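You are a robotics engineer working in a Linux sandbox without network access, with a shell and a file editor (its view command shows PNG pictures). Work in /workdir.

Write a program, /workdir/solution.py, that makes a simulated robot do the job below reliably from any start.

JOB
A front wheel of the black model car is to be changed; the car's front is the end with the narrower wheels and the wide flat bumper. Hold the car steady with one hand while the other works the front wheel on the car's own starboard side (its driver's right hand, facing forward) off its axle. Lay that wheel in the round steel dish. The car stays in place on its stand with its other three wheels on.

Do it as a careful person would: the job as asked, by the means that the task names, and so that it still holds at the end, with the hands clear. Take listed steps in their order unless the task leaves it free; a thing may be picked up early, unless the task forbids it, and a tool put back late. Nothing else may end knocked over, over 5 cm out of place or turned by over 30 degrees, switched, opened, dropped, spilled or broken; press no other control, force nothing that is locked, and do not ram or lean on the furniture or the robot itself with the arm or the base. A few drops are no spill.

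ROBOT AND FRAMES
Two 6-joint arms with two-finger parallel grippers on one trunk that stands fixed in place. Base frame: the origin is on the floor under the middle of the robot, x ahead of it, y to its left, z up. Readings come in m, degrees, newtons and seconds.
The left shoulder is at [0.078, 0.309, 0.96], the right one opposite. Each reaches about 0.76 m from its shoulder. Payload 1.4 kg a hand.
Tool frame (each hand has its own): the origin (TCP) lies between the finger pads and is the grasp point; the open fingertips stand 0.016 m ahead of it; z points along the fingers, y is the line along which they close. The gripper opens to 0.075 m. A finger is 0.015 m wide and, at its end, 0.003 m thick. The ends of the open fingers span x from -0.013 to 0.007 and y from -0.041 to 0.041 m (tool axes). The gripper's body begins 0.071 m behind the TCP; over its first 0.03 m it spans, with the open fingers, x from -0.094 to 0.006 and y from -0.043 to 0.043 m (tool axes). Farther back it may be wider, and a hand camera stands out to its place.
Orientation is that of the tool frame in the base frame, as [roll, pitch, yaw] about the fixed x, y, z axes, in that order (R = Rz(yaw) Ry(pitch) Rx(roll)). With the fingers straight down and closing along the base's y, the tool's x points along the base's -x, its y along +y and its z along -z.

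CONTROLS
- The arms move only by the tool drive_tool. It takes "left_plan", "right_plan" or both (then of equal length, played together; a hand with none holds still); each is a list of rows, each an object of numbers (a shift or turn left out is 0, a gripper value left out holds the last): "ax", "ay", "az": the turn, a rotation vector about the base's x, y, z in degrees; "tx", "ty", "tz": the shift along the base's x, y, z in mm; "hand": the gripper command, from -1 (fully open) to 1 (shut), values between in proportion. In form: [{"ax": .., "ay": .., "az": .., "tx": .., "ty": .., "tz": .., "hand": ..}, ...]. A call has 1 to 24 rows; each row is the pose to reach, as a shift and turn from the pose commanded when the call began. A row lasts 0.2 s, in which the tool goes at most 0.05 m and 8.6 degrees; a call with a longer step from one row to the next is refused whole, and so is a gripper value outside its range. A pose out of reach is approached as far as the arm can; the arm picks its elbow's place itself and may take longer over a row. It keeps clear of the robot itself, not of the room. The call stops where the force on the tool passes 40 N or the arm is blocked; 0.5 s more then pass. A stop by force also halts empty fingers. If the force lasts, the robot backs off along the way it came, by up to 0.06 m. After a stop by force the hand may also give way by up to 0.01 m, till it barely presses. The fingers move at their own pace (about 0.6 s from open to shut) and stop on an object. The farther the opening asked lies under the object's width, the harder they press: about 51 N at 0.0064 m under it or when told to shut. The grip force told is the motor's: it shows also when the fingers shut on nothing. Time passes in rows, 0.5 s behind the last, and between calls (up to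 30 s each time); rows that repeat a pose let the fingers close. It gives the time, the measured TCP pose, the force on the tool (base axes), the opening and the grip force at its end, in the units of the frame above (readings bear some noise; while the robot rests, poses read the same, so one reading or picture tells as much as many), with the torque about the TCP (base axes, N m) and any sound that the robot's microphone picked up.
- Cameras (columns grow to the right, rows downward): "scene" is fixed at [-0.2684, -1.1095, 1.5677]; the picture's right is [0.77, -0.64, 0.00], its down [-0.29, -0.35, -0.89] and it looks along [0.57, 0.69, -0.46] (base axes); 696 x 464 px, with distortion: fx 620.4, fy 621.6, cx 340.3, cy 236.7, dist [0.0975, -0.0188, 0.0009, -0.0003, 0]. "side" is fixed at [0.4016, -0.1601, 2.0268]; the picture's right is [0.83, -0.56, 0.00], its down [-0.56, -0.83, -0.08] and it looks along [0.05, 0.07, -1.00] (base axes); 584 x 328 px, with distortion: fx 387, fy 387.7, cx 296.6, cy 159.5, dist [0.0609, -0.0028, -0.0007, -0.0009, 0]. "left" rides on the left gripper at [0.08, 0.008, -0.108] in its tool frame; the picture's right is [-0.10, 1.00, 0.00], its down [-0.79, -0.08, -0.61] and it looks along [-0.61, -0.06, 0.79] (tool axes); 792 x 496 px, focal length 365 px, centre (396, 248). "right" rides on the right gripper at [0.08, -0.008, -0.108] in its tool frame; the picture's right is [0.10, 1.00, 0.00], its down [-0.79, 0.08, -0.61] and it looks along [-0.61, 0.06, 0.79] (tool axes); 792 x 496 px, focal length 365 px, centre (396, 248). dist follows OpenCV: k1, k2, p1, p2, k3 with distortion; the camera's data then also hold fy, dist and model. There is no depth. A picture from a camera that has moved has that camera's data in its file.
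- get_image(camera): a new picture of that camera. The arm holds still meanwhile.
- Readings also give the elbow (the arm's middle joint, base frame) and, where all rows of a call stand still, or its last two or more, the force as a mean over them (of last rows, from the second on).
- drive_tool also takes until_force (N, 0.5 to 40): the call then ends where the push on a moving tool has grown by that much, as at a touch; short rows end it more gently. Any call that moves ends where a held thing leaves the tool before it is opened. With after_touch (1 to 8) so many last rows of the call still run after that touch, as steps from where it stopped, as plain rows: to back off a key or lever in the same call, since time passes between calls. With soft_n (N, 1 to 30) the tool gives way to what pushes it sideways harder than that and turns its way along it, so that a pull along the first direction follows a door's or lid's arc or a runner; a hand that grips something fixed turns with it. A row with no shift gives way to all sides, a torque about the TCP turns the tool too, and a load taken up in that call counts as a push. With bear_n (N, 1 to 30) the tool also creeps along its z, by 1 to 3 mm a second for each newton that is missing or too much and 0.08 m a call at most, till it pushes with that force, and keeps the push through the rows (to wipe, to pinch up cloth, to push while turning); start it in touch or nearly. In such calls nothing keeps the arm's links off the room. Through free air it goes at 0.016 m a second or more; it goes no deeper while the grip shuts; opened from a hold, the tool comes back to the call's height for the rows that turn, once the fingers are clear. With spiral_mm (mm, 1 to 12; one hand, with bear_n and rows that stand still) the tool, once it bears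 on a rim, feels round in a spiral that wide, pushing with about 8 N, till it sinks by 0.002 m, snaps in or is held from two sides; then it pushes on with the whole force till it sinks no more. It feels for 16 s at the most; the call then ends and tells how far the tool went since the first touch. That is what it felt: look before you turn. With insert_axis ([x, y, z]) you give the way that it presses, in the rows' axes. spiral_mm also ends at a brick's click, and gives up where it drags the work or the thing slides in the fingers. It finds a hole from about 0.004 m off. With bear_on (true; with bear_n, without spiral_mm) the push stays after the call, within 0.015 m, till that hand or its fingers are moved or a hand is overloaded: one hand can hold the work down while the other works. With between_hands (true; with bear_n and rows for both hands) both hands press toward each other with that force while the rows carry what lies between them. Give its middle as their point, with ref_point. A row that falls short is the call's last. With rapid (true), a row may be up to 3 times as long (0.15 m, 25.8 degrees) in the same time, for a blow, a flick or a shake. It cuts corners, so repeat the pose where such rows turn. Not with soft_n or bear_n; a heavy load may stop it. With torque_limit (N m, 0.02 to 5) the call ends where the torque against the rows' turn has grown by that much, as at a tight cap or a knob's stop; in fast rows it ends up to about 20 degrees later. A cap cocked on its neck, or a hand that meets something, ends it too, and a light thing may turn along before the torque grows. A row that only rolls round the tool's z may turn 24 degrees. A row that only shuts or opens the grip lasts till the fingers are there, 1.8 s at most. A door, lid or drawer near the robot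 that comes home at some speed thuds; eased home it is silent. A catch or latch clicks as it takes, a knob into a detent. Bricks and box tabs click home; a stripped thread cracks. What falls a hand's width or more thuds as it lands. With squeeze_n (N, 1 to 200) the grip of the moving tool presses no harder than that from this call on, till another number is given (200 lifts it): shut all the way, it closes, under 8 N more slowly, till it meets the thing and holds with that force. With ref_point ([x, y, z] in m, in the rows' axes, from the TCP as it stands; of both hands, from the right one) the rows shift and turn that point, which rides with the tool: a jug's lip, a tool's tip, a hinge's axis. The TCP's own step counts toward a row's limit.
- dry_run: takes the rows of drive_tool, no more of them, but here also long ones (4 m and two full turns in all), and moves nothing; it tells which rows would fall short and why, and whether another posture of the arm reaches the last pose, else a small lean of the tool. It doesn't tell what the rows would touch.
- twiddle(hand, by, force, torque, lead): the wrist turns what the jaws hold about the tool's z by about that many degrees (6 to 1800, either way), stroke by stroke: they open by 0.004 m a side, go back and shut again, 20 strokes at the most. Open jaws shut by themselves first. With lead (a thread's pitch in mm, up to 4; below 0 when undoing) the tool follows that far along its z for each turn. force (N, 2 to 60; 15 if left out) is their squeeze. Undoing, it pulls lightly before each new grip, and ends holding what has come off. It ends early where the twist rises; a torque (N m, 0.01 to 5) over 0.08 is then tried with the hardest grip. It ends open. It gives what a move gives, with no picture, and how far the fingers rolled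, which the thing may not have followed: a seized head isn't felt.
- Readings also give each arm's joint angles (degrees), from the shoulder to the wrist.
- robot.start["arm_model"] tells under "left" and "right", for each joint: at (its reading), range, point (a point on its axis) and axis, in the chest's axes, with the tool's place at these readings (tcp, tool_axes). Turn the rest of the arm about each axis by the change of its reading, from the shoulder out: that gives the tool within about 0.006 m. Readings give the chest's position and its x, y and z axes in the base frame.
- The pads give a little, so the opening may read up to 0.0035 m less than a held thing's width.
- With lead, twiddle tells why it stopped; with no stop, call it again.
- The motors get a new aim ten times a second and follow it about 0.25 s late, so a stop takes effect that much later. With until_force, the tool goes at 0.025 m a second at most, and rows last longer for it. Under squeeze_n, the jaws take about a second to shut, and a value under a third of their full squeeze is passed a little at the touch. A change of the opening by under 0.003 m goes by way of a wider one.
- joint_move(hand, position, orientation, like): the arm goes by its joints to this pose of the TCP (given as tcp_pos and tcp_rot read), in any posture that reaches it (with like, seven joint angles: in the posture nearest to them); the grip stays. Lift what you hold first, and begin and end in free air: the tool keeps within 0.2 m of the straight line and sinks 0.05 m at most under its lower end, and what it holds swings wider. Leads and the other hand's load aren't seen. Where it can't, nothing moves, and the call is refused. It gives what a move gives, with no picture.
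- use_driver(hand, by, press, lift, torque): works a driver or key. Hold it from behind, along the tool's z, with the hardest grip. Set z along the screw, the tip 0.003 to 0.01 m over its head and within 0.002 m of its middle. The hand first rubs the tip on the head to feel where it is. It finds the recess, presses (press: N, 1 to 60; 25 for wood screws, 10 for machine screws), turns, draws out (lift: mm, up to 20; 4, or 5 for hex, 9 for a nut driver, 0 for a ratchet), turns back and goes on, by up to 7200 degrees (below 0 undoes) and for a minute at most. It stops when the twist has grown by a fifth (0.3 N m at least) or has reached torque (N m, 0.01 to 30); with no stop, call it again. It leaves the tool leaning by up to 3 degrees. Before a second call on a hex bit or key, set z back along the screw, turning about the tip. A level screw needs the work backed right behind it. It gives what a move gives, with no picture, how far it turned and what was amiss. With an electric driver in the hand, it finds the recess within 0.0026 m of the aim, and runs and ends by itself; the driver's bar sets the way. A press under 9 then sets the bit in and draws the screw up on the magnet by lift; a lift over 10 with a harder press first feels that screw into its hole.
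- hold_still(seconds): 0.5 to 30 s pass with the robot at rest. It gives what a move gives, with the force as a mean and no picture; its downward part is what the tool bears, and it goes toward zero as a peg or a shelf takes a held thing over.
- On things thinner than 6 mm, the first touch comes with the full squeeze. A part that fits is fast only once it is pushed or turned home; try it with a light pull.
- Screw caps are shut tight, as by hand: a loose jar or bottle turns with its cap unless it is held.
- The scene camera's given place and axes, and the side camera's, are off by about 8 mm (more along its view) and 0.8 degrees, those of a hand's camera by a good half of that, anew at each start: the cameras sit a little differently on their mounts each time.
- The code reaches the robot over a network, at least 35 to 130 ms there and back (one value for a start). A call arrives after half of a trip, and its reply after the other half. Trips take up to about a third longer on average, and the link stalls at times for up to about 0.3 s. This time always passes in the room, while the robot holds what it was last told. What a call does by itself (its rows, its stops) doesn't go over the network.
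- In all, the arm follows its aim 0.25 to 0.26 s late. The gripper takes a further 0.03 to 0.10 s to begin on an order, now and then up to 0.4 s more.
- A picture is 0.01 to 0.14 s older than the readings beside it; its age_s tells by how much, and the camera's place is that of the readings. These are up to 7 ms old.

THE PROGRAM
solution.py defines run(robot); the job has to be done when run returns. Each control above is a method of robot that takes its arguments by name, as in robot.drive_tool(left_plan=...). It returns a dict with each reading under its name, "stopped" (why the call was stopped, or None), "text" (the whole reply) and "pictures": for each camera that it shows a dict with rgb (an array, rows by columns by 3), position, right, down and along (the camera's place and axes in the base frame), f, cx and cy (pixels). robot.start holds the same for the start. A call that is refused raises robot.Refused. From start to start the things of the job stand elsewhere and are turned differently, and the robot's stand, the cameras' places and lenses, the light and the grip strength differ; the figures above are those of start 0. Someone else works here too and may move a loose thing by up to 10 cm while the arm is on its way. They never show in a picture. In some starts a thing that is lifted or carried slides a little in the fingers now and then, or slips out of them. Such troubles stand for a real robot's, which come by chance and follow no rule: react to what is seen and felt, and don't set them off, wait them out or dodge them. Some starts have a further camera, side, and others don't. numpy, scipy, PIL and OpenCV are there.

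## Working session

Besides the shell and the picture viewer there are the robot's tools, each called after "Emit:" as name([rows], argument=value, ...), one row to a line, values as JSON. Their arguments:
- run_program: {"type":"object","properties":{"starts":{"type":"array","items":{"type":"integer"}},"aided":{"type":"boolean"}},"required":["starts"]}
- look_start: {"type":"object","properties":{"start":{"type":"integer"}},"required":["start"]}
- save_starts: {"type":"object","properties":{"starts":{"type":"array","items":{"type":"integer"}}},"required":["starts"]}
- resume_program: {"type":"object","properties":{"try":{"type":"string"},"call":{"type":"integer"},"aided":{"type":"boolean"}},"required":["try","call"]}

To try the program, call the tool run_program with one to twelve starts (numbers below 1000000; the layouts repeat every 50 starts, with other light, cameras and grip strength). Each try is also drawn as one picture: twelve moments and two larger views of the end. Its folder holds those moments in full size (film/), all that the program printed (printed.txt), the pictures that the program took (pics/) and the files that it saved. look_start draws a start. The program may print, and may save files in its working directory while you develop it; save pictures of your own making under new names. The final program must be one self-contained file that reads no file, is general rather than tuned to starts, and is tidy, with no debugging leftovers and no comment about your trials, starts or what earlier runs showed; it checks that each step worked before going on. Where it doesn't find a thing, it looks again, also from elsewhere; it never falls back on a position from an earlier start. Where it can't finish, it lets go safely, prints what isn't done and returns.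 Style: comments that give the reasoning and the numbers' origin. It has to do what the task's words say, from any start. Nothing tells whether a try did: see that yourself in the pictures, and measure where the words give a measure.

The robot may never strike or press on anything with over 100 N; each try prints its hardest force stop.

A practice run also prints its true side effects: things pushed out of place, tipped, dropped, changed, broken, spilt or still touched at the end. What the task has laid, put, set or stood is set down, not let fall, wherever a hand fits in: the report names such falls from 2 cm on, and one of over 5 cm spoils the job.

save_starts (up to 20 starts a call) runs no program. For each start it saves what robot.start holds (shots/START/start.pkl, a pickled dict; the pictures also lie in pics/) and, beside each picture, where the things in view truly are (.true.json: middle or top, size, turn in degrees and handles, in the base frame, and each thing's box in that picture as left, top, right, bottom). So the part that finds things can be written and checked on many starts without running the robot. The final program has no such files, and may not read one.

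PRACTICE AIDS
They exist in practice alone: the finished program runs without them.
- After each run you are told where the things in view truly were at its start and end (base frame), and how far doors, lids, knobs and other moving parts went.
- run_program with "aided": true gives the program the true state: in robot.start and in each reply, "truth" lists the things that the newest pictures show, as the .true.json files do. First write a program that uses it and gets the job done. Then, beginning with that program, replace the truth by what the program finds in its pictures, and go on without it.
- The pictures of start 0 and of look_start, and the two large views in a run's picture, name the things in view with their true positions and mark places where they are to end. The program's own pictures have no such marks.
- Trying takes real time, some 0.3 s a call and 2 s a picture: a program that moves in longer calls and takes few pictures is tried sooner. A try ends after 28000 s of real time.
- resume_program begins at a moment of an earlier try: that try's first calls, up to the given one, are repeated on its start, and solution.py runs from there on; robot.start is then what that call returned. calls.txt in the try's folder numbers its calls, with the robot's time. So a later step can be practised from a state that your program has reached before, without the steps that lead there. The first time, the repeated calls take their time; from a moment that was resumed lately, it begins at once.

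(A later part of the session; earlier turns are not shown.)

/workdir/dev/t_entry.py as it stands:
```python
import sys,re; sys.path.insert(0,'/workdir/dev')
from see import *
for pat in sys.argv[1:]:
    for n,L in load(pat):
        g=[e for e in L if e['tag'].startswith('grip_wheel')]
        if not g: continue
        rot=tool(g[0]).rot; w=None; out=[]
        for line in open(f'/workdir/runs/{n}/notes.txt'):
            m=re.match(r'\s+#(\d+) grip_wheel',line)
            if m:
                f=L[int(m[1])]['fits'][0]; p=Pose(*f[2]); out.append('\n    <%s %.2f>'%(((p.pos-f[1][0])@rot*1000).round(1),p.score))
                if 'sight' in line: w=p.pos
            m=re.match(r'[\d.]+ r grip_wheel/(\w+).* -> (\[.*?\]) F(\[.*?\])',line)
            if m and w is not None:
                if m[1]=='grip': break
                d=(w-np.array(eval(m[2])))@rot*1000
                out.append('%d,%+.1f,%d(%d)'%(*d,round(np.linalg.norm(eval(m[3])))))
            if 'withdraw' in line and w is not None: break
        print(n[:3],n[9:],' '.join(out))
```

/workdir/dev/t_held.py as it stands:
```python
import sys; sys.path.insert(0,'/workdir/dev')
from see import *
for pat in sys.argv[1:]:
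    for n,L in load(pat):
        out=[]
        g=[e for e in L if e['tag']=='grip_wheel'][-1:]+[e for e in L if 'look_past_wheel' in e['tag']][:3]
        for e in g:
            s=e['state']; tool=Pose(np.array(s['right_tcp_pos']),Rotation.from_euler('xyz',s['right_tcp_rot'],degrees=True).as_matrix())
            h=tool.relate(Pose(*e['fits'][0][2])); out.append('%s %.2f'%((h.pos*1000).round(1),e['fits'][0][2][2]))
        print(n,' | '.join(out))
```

Emit:
run_program(starts=[315,320,323,324,326,327])

```text
start 315: the program ran to its end; ended at 100 s after 80 calls; force stops 0; side effects: none; picture: runs/047_start315/film.png
truly, at the start (base frame, m): model car middle [0.634, 0.119, 0.936], turned -90.0 degrees; right front axle middle [0.522, 0.002, 0.896], turned to -0.0 degrees (shut 0.0, open 360.0); steel parts dish middle [0.633, -0.382, 0.871], turned -142.0 degrees; right rear axle middle [0.508, 0.294, 0.901], turned to -0.0 degrees (shut 0.0, open 360.0); rear wheel middle [0.512, 0.294, 0.901], turned -86.0 degrees; right rear battery strap middle [0.543, 0.183, 0.896], turned -90.0 degrees; pack A connector middle [0.543, 0.134, 0.907], turned to -0.0 degrees (shut 0.0, open 40.0); right battery plug middle [0.544, 0.11, 0.907], turned 3.0 degrees; battery pack middle [0.538, 0.148, 0.9], turned -87.0 degrees; red battery lead middle [0.544, 0.079, 0.908]; right front battery strap middle [0.549, 0.09, 0.895], turned -90.0 degrees; black battery lead middle [0.55, 0.079, 0.909]; pinion gear middle [0.573, 0.218, 0.91], turned to -0.0 degrees (shut 0.0, open 360.0); spur gear middle [0.568, 0.251, 0.906], turned to 0.0 degrees (shut 0.0, open 360.0); pliers middle [0.546, -0.127, 0.857], turned -153.0 degrees; front wheel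 middle [0.528, 0.003, 0.896], turned -86.0 degrees
truly, at the end (base frame, m): model car middle [0.636, 0.118, 0.936], turned -89.0 degrees; right front axle middle [0.525, 0.001, 0.896], turned to 20.3 degrees (shut 0.0, open 360.0); steel parts dish middle [0.633, -0.382, 0.871], turned -142.0 degrees; pack A connector middle [0.544, 0.132, 0.907], turned to -0.0 degrees (shut 0.0, open 40.0); right rear battery strap middle [0.544, 0.181, 0.896], turned -89.0 degrees; right battery plug middle [0.546, 0.108, 0.907], turned 4.0 degrees; red battery lead middle [0.546, 0.077, 0.908]; rear wheel middle [0.512, 0.292, 0.901], turned -86.0 degrees; battery pack middle [0.539, 0.146, 0.9], turned -86.0 degrees; black battery lead middle [0.552, 0.077, 0.909]; right front battery strap middle [0.551, 0.088, 0.895], turned -89.0 degrees; pinion gear middle [0.574, 0.216, 0.91], turned to 117.6 degrees (shut 0.0, open 360.0); spur gear middle [0.568, 0.25, 0.906], turned to -40.7 degrees (shut 0.0, open 360.0); car power switch middle [0.592, 0.085, 0.915], slid to 0.0 (shut 0.0, open 0.004); right steering knuckle middle [0.536, 0.001, 0.896], turned to -0.8 degrees (shut -14.0, open 14.0); cooling fan middle [0.623, 0.134, 0.916], turned to -0.0 degrees (shut 0.0, open 360.0)
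truly, parts that move: right front axle turns from 0 (shut) to 360 (open) degrees: -0 at the start, -0 to 20.5 on the way, 20.3 at the end; right rear axle turns from 0 (shut) to 360 (open) degrees: -0 at the start, -0 to -0 on the way, -0 at the end; pack A connector turns from 0 (shut) to 40 (open) degrees: -0 at the start, -0 to -0 on the way, -0 at the end; pinion gear turns from 0 (shut) to 360 (open) degrees: -0 at the start, -0 to 117.6 on the way, 117.6 at the end; spur gear turns from 0 (shut) to 360 (open) degrees: 0 at the start, -40.7 to 0 on the way, -40.7 at the end; pliers handle turns from 0 (shut) to 32 (open) degrees: 0 at the start, 0 to 0 on the way, 0 at the end; car power switch slides from 0 (shut) to 4 (open) mm: 0 at the start, 0 to 0 on the way, 0 at the end; cooling fan turns from 0 (shut) to 360 (open) degrees: 0 at the start, 0 to 0 on the way, -0 at the end
The starboard front wheel is off the car and lies in the dish.

start 320: the program ran to its end; ended at 91 s after 66 calls; force stops 0; side effects: none; picture: runs/047_start320/film.png
truly, at the start (base frame, m): model car middle [0.534, 0.069, 0.936], turned -90.0 degrees; right front axle middle [0.422, -0.047, 0.896], turned to -0.0 degrees (shut 0.0, open 360.0); steel parts dish middle [0.518, -0.363, 0.871], turned -111.0 degrees; right rear battery strap middle [0.443, 0.133, 0.896], turned -90.0 degrees; pack A connector middle [0.443, 0.084, 0.907], turned to -0.0 degrees (shut 0.0, open 40.0); right battery plug middle [0.444, 0.06, 0.907], turned 4.0 degrees; battery pack middle [0.438, 0.098, 0.9], turned -86.0 degrees; right rear axle middle [0.408, 0.244, 0.901], turned to -0.0 degrees (shut 0.0, open 360.0); rear wheel middle [0.412, 0.244, 0.901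], turned -86.0 degrees; red battery lead middle [0.444, 0.029, 0.908]; right front battery strap middle [0.449, 0.04, 0.895], turned -90.0 degrees; pinion gear middle [0.473, 0.168, 0.91], turned to -0.0 degrees (shut 0.0, open 360.0); black battery lead middle [0.45, 0.029, 0.909]; front wheel middle [0.428, -0.047, 0.896], turned -86.0 degrees; spur gear middle [0.468, 0.201, 0.906], turned to 0.0 degrees (shut 0.0, open 360.0); car power switch middle [0.49, 0.037, 0.915], slid to 0.0 (shut 0.0, open 0.004)
truly, at the end (base frame, m): model car middle [0.536, 0.069, 0.936], turned -90.0 degrees; right front axle middle [0.424, -0.049, 0.896], turned to 8.3 degrees (shut 0.0, open 360.0); steel parts dish middle [0.518, -0.363, 0.871], turned -111.0 degrees; right rear battery strap middle [0.444, 0.131, 0.896], turned -90.0 degrees; pack A connector middle [0.444, 0.083, 0.907], turned to -0.0 degrees (shut 0.0, open 40.0); rear wheel middle [0.412, 0.242, 0.901], turned -86.0 degrees; pinion gear middle [0.474, 0.167, 0.91], turned to 48.2 degrees (shut 0.0, open 360.0); right battery plug middle [0.446, 0.058, 0.907], turned 4.0 degrees; spur gear middle [0.468, 0.2, 0.906], turned to -16.7 degrees (shut 0.0, open 360.0); battery pack middle [0.439, 0.097, 0.9], turned -86.0 degrees; red battery lead middle [0.446, 0.027, 0.908]; black battery lead middle [0.452, 0.027, 0.909]; right front battery strap middle [0.45, 0.038, 0.895], turned -90.0 degrees; car power switch middle [0.491, 0.036, 0.915], slid to -0.0 (shut 0.0, open 0.004); cooling fan middle [0.523, 0.085, 0.916], turned to 0.0 degrees (shut 0.0, open 360.0); front wheel middle [0.519, -0.36, 0.881], turned -159.0 degrees
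truly, parts that move: right front axle turns from 0 (shut) to 360 (open) degrees: -0 at the start, -0 to 8.7 on the way, 8.3 at the end; pack A connector turns from 0 (shut) to 40 (open) degrees: -0 at the start, -0 to -0 on the way, -0 at the end; right rear axle turns from 0 (shut) to 360 (open) degrees: -0 at the start, -0 to -0 on the way, -0 at the end; pinion gear turns from 0 (shut) to 360 (open) degrees: -0 at the start, -0 to 48.2 on the way, 48.2 at the end; spur gear turns from 0 (shut) to 360 (open) degrees: 0 at the start, -16.7 to 0 on the way, -16.7 at the end; car power switch slides from 0 (shut) to 4 (open) mm: 0 at the start, 0 to 0 on the way, -0 at the end; right body post turns from -90 (shut) to 90 (open) degrees: -0 at the start, -0 to -0 on the way, -0 at the end; pliers handle turns from 0 (shut) to 32 (open) degrees: 0 at the start, 0 to 0 on the way, 0 at the end
The starboard front wheel is off the car and lies in the dish.

start 323: the program ran to its end; ended at 99 s after 75 calls; force stops 0; side effects: none; picture: runs/047_start323/film.png
truly, at the start (base frame, m): model car middle [0.584, 0.069, 0.936], turned -90.0 degrees; right front axle middle [0.472, -0.047, 0.896], turned to -0.0 degrees (shut 0.0, open 360.0); steel parts dish middle [0.582, -0.388, 0.871], turned 97.0 degrees; front wheel middle [0.478, -0.047, 0.896], turned -86.0 degrees; pliers middle [0.496, -0.177, 0.857], turned -153.0 degrees; body clip middle [0.531, -0.096, 0.914], turned -65.0 degrees; pliers handle middle [0.489, -0.208, 0.858], turned to 0.0 degrees (shut 0.0, open 32.0); right body post middle [0.535, -0.095, 0.909], turned to -0.0 degrees (shut -90.0, open 90.0); red battery lead middle [0.494, 0.029, 0.908]; black battery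 lead middle [0.5, 0.029, 0.909]; right front battery strap middle [0.499, 0.04, 0.895], turned -90.0 degrees; right battery plug middle [0.494, 0.06, 0.907], turned 3.0 degrees; pack A connector middle [0.493, 0.084, 0.907], turned to -0.0 degrees (shut 0.0, open 40.0); rear wheel middle [0.462, 0.244, 0.901], turned -86.0 degrees; battery pack middle [0.488, 0.098, 0.9], turned -87.0 degrees; body clip middle [0.624, -0.087, 0.914], turned -144.0 degrees
truly, at the end (base frame, m): model car middle [0.586, 0.069, 0.936], turned -90.0 degrees; right front axle middle [0.474, -0.048, 0.896], turned to 18.2 degrees (shut 0.0, open 360.0); steel parts dish middle [0.582, -0.388, 0.871], turned 97.0 degrees; rear wheel middle [0.462, 0.243, 0.901], turned -86.0 degrees; right rear battery strap middle [0.494, 0.132, 0.896], turned -90.0 degrees; pack A connector middle [0.494, 0.084, 0.907], turned to -0.0 degrees (shut 0.0, open 40.0); pinion gear middle [0.524, 0.167, 0.91], turned to 105.2 degrees (shut 0.0, open 360.0); spur gear middle [0.518, 0.201, 0.906], turned to -36.4 degrees (shut 0.0, open 360.0); right battery plug middle [0.496, 0.059, 0.907], turned 4.0 degrees; battery pack middle [0.489, 0.097, 0.9], turned -86.0 degrees; red battery lead middle [0.496, 0.028, 0.907]; right front battery strap middle [0.5, 0.039, 0.895], turned -90.0 degrees; black battery lead middle [0.502, 0.028, 0.909]; car power switch middle [0.541, 0.036, 0.915], slid to 0.0 (shut 0.0, open 0.004); front wheel middle [0.58, -0.386, 0.881], turned -166.0 degrees; right steering knuckle middle [0.486, -0.048, 0.896], turned to -0.6 degrees (shut -14.0, open 14.0)
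truly, parts that move: right front axle turns from 0 (shut) to 360 (open) degrees: -0 at the start, -0 to 18.2 on the way, 18.2 at the end; pliers handle turns from 0 (shut) to 32 (open) degrees: 0 at the start, 0 to 0 on the way, 0 at the end; right body post turns from -90 (shut) to 90 (open) degrees: -0 at the start, -0 to -0 on the way, 0 at the end; pack A connector turns from 0 (shut) to 40 (open) degrees: -0 at the start, -0 to -0 on the way, -0 at the end; spur gear turns from 0 (shut) to 360 (open) degrees: 0 at the start, -36.4 to 0 on the way, -36.4 at the end; pinion gear turns from 0 (shut) to 360 (open) degrees: -0 at the start, -0 to 105.2 on the way, 105.2 at the end; right rear axle turns from 0 (shut) to 360 (open) degrees: -0 at the start, -0 to -0 on the way, -0 at the end; car power switch slides from 0 (shut) to 4 (open) mm: 0 at the start, 0 to 0 on the way, 0 at the end
The starboard front wheel is off the car and lies in the dish.

start 324: the program ran to its end; ended at 90 s after 68 calls; force stops 0; side effects: none; picture: runs/047_start324/film.png
truly, at the start (base frame, m): model car middle [0.534, 0.019, 0.936], turned -90.0 degrees; right front axle middle [0.422, -0.097, 0.896], turned to -0.0 degrees (shut 0.0, open 360.0); steel parts dish middle [0.525, -0.418, 0.871], turned 178.0 degrees; front wheel middle [0.428, -0.097, 0.896], turned -86.0 degrees; body clip middle [0.481, -0.146, 0.914], turned -65.0 degrees; right body post middle [0.485, -0.145, 0.909], turned to -0.0 degrees (shut -90.0, open 90.0); pliers middle [0.446, -0.227, 0.857], turned -153.0 degrees; red battery lead middle [0.444, -0.021, 0.908]; black battery lead middle [0.45, -0.021, 0.909]; right front battery strap middle [0.449, -0.01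, 0.895], turned -90.0 degrees; pliers handle middle [0.439, -0.258, 0.858], turned to 0.0 degrees (shut 0.0, open 32.0); right battery plug middle [0.444, 0.01, 0.907], turned 3.0 degrees; car power switch middle [0.49, -0.013, 0.915], slid to 0.0 (shut 0.0, open 0.004); pack A connector middle [0.443, 0.034, 0.907], turned to -0.0 degrees (shut 0.0, open 40.0); battery pack middle [0.438, 0.048, 0.9], turned -87.0 degrees; body clip middle [0.574, -0.137, 0.914], turned -144.0 degrees
truly, at the end (base frame, m): model car middle [0.54, 0.02, 0.936], turned -87.0 degrees; right front axle middle [0.433, -0.102, 0.896], turned to 6.1 degrees (shut 0.0, open 360.0); steel parts dish middle [0.525, -0.418, 0.871], turned 178.0 degrees; rear wheel middle [0.41, 0.189, 0.901], turned -84.0 degrees; spur gear middle [0.467, 0.149, 0.906], turned to -12.2 degrees (shut 0.0, open 360.0); pinion gear middle [0.475, 0.116, 0.91], turned to 35.2 degrees (shut 0.0, open 360.0); right rear battery strap middle [0.446, 0.079, 0.896], turned -87.0 degrees; pack A connector middle [0.447, 0.031, 0.907], turned to -0.0 degrees (shut 0.0, open 40.0); battery pack middle [0.442, 0.044, 0.9], turned -84.0 degrees; right battery plug middle [0.45, 0.006, 0.907], turned 6.0 degrees; right front battery strap middle [0.455, -0.014, 0.895], turned -87.0 degrees; red battery lead middle [0.451, -0.025, 0.907]; front wheel middle [0.527, -0.415, 0.881], turned -166.0 degrees; black battery lead middle [0.457, -0.024, 0.909]; cooling fan middle [0.527, 0.035, 0.916], turned to -0.0 degrees (shut 0.0, open 360.0); pliers handle middle [0.439, -0.258, 0.858], turned to 0.0 degrees (shut 0.0, open 32.0)
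truly, parts that move: right front axle turns from 0 (shut) to 360 (open) degrees: -0 at the start, -0 to 6.2 on the way, 6.1 at the end; right body post turns from -90 (shut) to 90 (open) degrees: -0 at the start, -0 to -0 on the way, -0 at the end; pliers handle turns from 0 (shut) to 32 (open) degrees: 0 at the start, 0 to 0 on the way, 0 at the end; car power switch slides from 0 (shut) to 4 (open) mm: 0 at the start, 0 to 0 on the way, 0 at the end; pack A connector turns from 0 (shut) to 40 (open) degrees: -0 at the start, -0 to -0 on the way, -0 at the end; spur gear turns from 0 (shut) to 360 (open) degrees: 0 at the start, -12.2 to 0 on the way, -12.2 at the end; pinion gear turns from 0 (shut) to 360 (open) degrees: -0 at the start, -0 to 35.2 on the way, 35.2 at the end; right rear axle turns from 0 (shut) to 360 (open) degrees: -0 at the start, -0 to -0 on the way, -0 at the end
The starboard front wheel is off the car and lies in the dish.

start 326: the program ran to its end; ended at 99 s after 71 calls; force stops 0; side effects: none; picture: runs/047_start326/film.png
truly, at the start (base frame, m): model car middle [0.584, 0.019, 0.936], turned -90.0 degrees; right front axle middle [0.472, -0.097, 0.896], turned to -0.0 degrees (shut 0.0, open 360.0); steel parts dish middle [0.53, -0.525, 0.871], turned 103.0 degrees; front wheel middle [0.478, -0.097, 0.896], turned -86.0 degrees; right steering knuckle middle [0.484, -0.097, 0.896], turned to 0.0 degrees (shut -14.0, open 14.0); body clip middle [0.531, -0.146, 0.914], turned -65.0 degrees; pliers middle [0.496, -0.227, 0.857], turned -153.0 degrees; rear wheel middle [0.462, 0.194, 0.901], turned -86.0 degrees; red battery lead middle [0.494, -0.021, 0.908]; right body post middle [0.535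, -0.145, 0.909], turned to -0.0 degrees (shut -90.0, open 90.0); right rear battery strap middle [0.493, 0.083, 0.896], turned -90.0 degrees; right front battery strap middle [0.499, -0.01, 0.895], turned -90.0 degrees; pack A connector middle [0.493, 0.034, 0.907], turned to -0.0 degrees (shut 0.0, open 40.0); pliers handle middle [0.489, -0.258, 0.858], turned to 0.0 degrees (shut 0.0, open 32.0); right battery plug middle [0.494, 0.01, 0.907], turned 3.0 degrees; battery pack middle [0.488, 0.048, 0.9], turned -87.0 degrees
truly, at the end (base frame, m): model car middle [0.586, 0.019, 0.936], turned -90.0 degrees; right front axle middle [0.474, -0.099, 0.896], turned to 15.8 degrees (shut 0.0, open 360.0); steel parts dish middle [0.53, -0.525, 0.871], turned 103.0 degrees; rear wheel middle [0.462, 0.193, 0.901], turned -86.0 degrees; spur gear middle [0.518, 0.15, 0.906], turned to -31.6 degrees (shut 0.0, open 360.0); right rear battery strap middle [0.494, 0.082, 0.896], turned -90.0 degrees; pinion gear middle [0.524, 0.117, 0.91], turned to 91.3 degrees (shut 0.0, open 360.0); pack A connector middle [0.494, 0.033, 0.907], turned to -0.0 degrees (shut 0.0, open 40.0); battery pack middle [0.489, 0.047, 0.9], turned -86.0 degrees; right battery plug middle [0.496, 0.009, 0.907], turned 4.0 degrees; red battery lead middle [0.496, -0.022, 0.908]; right front battery strap middle [0.5, -0.011, 0.895], turned -90.0 degrees; black battery lead middle [0.502, -0.022, 0.909]; front wheel middle [0.531, -0.523, 0.881], turned -178.0 degrees; cooling fan middle [0.573, 0.035, 0.916], turned to 0.0 degrees (shut 0.0, open 360.0); car power switch middle [0.541, -0.014, 0.915], slid to -0.0 (shut 0.0, open 0.004)
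truly, parts that move: right front axle turns from 0 (shut) to 360 (open) degrees: -0 at the start, -0 to 15.8 on the way, 15.8 at the end; right steering knuckle turns from -14 (shut) to 14 (open) degrees: 0 at the start, -0.6 to 0.2 on the way, -0.6 at the end; right body post turns from -90 (shut) to 90 (open) degrees: -0 at the start, -0 to -0 on the way, -0 at the end; pack A connector turns from 0 (shut) to 40 (open) degrees: -0 at the start, -0 to -0 on the way, -0 at the end; pliers handle turns from 0 (shut) to 32 (open) degrees: 0 at the start, 0 to 0 on the way, 0 at the end; spur gear turns from 0 (shut) to 360 (open) degrees: 0 at the start, -31.6 to 0 on the way, -31.6 at the end; pinion gear turns from 0 (shut) to 360 (open) degrees: -0 at the start, -0 to 91.3 on the way, 91.3 at the end; right rear axle turns from 0 (shut) to 360 (open) degrees: -0 at the start, -0 to -0 on the way, -0 at the end
The starboard front wheel is off the car and lies in the dish.

start 327: the program ran to its end; ended at 93 s after 69 calls; force stops 0; side effects: none; picture: runs/047_start327/film.png
truly, at the start (base frame, m): model car middle [0.534, 0.019, 0.936], turned -90.0 degrees; right front axle middle [0.422, -0.097, 0.896], turned to -0.0 degrees (shut 0.0, open 360.0); steel parts dish middle [0.488, -0.53, 0.871], turned -109.0 degrees; front wheel middle [0.428, -0.097, 0.896], turned -86.0 degrees; body clip middle [0.481, -0.146, 0.914], turned -65.0 degrees; right body post middle [0.485, -0.145, 0.909], turned to -0.0 degrees (shut -90.0, open 90.0); pliers middle [0.446, -0.227, 0.857], turned -153.0 degrees; red battery lead middle [0.444, -0.021, 0.908]; pliers handle middle [0.439, -0.258, 0.858], turned to 0.0 degrees (shut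 0.0, open 32.0); right front battery strap middle [0.449, -0.01, 0.895], turned -90.0 degrees; right battery plug middle [0.444, 0.01, 0.907], turned 3.0 degrees; pack A connector middle [0.443, 0.034, 0.907], turned to -0.0 degrees (shut 0.0, open 40.0); battery pack middle [0.438, 0.048, 0.9], turned -87.0 degrees; body clip middle [0.574, -0.137, 0.914], turned -144.0 degrees; left body post middle [0.576, -0.141, 0.909], turned to -0.0 degrees (shut -90.0, open 90.0); right rear battery strap middle [0.443, 0.083, 0.896], turned -90.0 degrees
truly, at the end (base frame, m): model car middle [0.536, 0.018, 0.936], turned -89.0 degrees; right front axle middle [0.425, -0.1, 0.896], turned to 6.3 degrees (shut 0.0, open 360.0); steel parts dish middle [0.488, -0.53, 0.871], turned -109.0 degrees; rear wheel middle [0.412, 0.191, 0.901], turned -86.0 degrees; spur gear middle [0.468, 0.149, 0.906], turned to -12.5 degrees (shut 0.0, open 360.0); right rear battery strap middle [0.444, 0.08, 0.896], turned -89.0 degrees; pack A connector middle [0.444, 0.032, 0.907], turned to -0.0 degrees (shut 0.0, open 40.0); battery pack middle [0.44, 0.046, 0.9], turned -86.0 degrees; right battery plug middle [0.446, 0.008, 0.907], turned 4.0 degrees; red battery lead middle [0.447, -0.023, 0.908]; right front battery strap middle [0.451, -0.012, 0.895], turned -89.0 degrees; black battery lead middle [0.453, -0.023, 0.909]; front wheel middle [0.488, -0.529, 0.881], turned 179.0 degrees; pliers handle middle [0.439, -0.258, 0.858], turned to 0.0 degrees (shut 0.0, open 32.0); car power switch middle [0.492, -0.015, 0.915], slid to 0.0 (shut 0.0, open 0.004); pliers middle [0.446, -0.227, 0.857], turned -153.0 degrees
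truly, parts that move: right front axle turns from 0 (shut) to 360 (open) degrees: -0 at the start, -0 to 6.3 on the way, 6.3 at the end; right body post turns from -90 (shut) to 90 (open) degrees: -0 at the start, -0 to -0 on the way, -0 at the end; pliers handle turns from 0 (shut) to 32 (open) degrees: 0 at the start, 0 to 0 on the way, 0 at the end; pack A connector turns from 0 (shut) to 40 (open) degrees: -0 at the start, -0 to -0 on the way, -0 at the end; left body post turns from -90 (shut) to 90 (open) degrees: -0 at the start, -0 to -0 on the way, 0 at the end; spur gear turns from 0 (shut) to 360 (open) degrees: 0 at the start, -12.5 to 0 on the way, -12.5 at the end; pinion gear turns from 0 (shut) to 360 (open) degrees: -0 at the start, -0 to -0 on the way, -0 at the end; cooling fan turns from 0 (shut) to 360 (open) degrees: 0 at the start, 0 to 0 on the way, 0 at the end
The starboard front wheel is off the car and lies in the dish.
```

```bash
cd /workdir && python dev/t_entry.py '047_*'; python dev/t_held.py '046_*' '047_*'
```

```text
047 315 
    <[-1.1  0.2 -1.2] 0.68> 14,+1.8,48(5) 16,+1.3,50(5) 19,-2.8,17(7) 13,+1.6,15(5) 14,-0.5,14(4) 
    <[-0.6 -0.   0. ] 0.63> -6,+0.3,6(7) -6,+0.1,6(3) -8,-0.3,7(3) 
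    <[ 2.2  3.1 -1.1] 0.62> -10,+1.7,8(2) -10,+1.5,8(4) -10,+1.6,7(2) -11,+2.5,7(4) -11,+2.3,7(3) 
    <[-1.1 -0.4  0.6] 0.66> -7,-1.4,7(3) -7,-1.0,7(4) -7,-0.9,7(4) -7,-0.5,8(4) 
    <[ 0.2 -0.4 -0.3] 0.65>
047 320 
    <[ 1.2 -0.4 -0.8] 0.69> 15,+0.1,47(5) 18,-0.5,50(3) 14,+3.3,17(4) 14,+0.4,14(3) 
    <[-1.3  0.9  0.7] 0.66> -7,+1.0,8(5) 
    <[ 1.7 -0.2 -0.1] 0.58>
047 323 
    <[ 0.9 -0.  -2.1] 0.64> 15,+2.3,49(7) 16,+2.0,51(6) 16,-0.0,18(4) 13,+0.8,15(3) 15,-0.9,13(4) 13,+1.0,13(3) 
    <[ 0.5 -0.9  0.8] 0.58> -5,+0.8,7(5) -8,+0.7,6(3) -8,+0.1,6(2) 
    <[ 1.2  2.4 -1.2] 0.68> -8,-1.0,7(1) 
    <[-0.3  0.1 -0. ] 0.66>
047 324 
    <[-0.6 -0.4 -0.8] 0.69> 20,-1.9,48(5) 13,+0.7,16(4) 13,+0.3,14(3) 
    <[ 0.4  0.7 -0.8] 0.59> -6,+1.4,7(5) -8,+1.3,7(4) -9,-0.2,7(3) 
    <[0.5 1.2 0.9] 0.64>
047 326 
    <[-0.9 -0.2 -0.4] 0.55> 21,-3.6,49(4) 18,+0.3,52(4) 12,+2.5,18(4) 15,-1.3,14(3) 13,+1.0,14(2) 
    <[-0.7 -2.2 -1.4] 0.56> -6,+1.1,7(7) -7,+0.5,7(3) 
    <[1.2 2.1 0.4] 0.58> -8,-0.5,8(3) 
    <[-0.5  0.5  0.6] 0.52>
047 327 
    <[ 0.8 -1.3 -1. ] 0.64> 19,-4.0,47(4) 16,+1.9,51(4) 13,+1.2,16(1) 16,-1.7,14(4) 15,-0.0,13(2) 
    <[-1.7 -0.9  1.2] 0.56> -9,+2.4,8(5) -7,+0.1,7(2) 
    <[ 0.7  0.6 -1.3] 0.61>
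046_start303 [22.5  0.6 18.6] 0.65 | [-6.  -0.8  4.9] 0.74 | [-5.7 -0.8  4.9] 0.78 | [-5.5 -0.6  4.4] 0.66
046_start306 [20.4  2.3 14. ] 0.54 | [1.3 3.1 5.5] 0.79 | [-0.2  3.4  7.8] 0.78 | [-0.7  2.9  7.4] 0.65
046_start307 [21.8  0.1 16.2] 0.62 | [-7.5 -2.6  6.8] 0.73 | [-7.3 -2.1  7. ] 0.76 | [-7.1 -2.2  6.6] 0.58
046_start319 [21.4 -2.1 14.6] 0.53 | [-6.7  2.6  4.5] 0.73 | [-6.4  2.5  4.2] 0.73 | [-7.1  2.4  5.8] 0.56
046_start325 [23.  0. 19.] 0.62 | [-8.6 -2.1  7.1] 0.73 | [-8.6 -2.   7.2] 0.77 | [-8.2 -1.8  7. ] 0.55
046_start341 [23.3 -1.1 15. ] 0.47 | [-8.8 -0.4  4.9] 0.76 | [-8.9 -0.2  4.8] 0.69 | [-8.8 -0.7  4.9] 0.60
047_start315 [-7.5  0.9  7. ] 0.75 | [-7.7  1.1  7.4] 0.71 | [-7.6  1.   7.2] 0.60
047_start320 [-7.1 -0.7  7.7] 0.69 | [-7.1 -1.   7.7] 0.73 | [-6.8 -0.9  7.7] 0.57
047_start323 [-6.8  2.1  9.3] 0.71 | [-7.2  2.3  9.1] 0.71 | [-6.9  2.2  8.9] 0.53
047_start324 [-6.4  2.4  5.5] 0.68 | [-6.8  2.4  5.2] 0.67 | [-7.1  2.3  5.6] 0.43
047_start326 [-8.4  2.   8.2] 0.75 | [-8.4  2.1  9. ] 0.73 | [-8.1  1.5  9. ] 0.64
047_start327 [-5.1  1.7  6.2] 0.76 | [-4.9  1.8  5.7] 0.75 | [-4.7  1.2  6. ] 0.61
```

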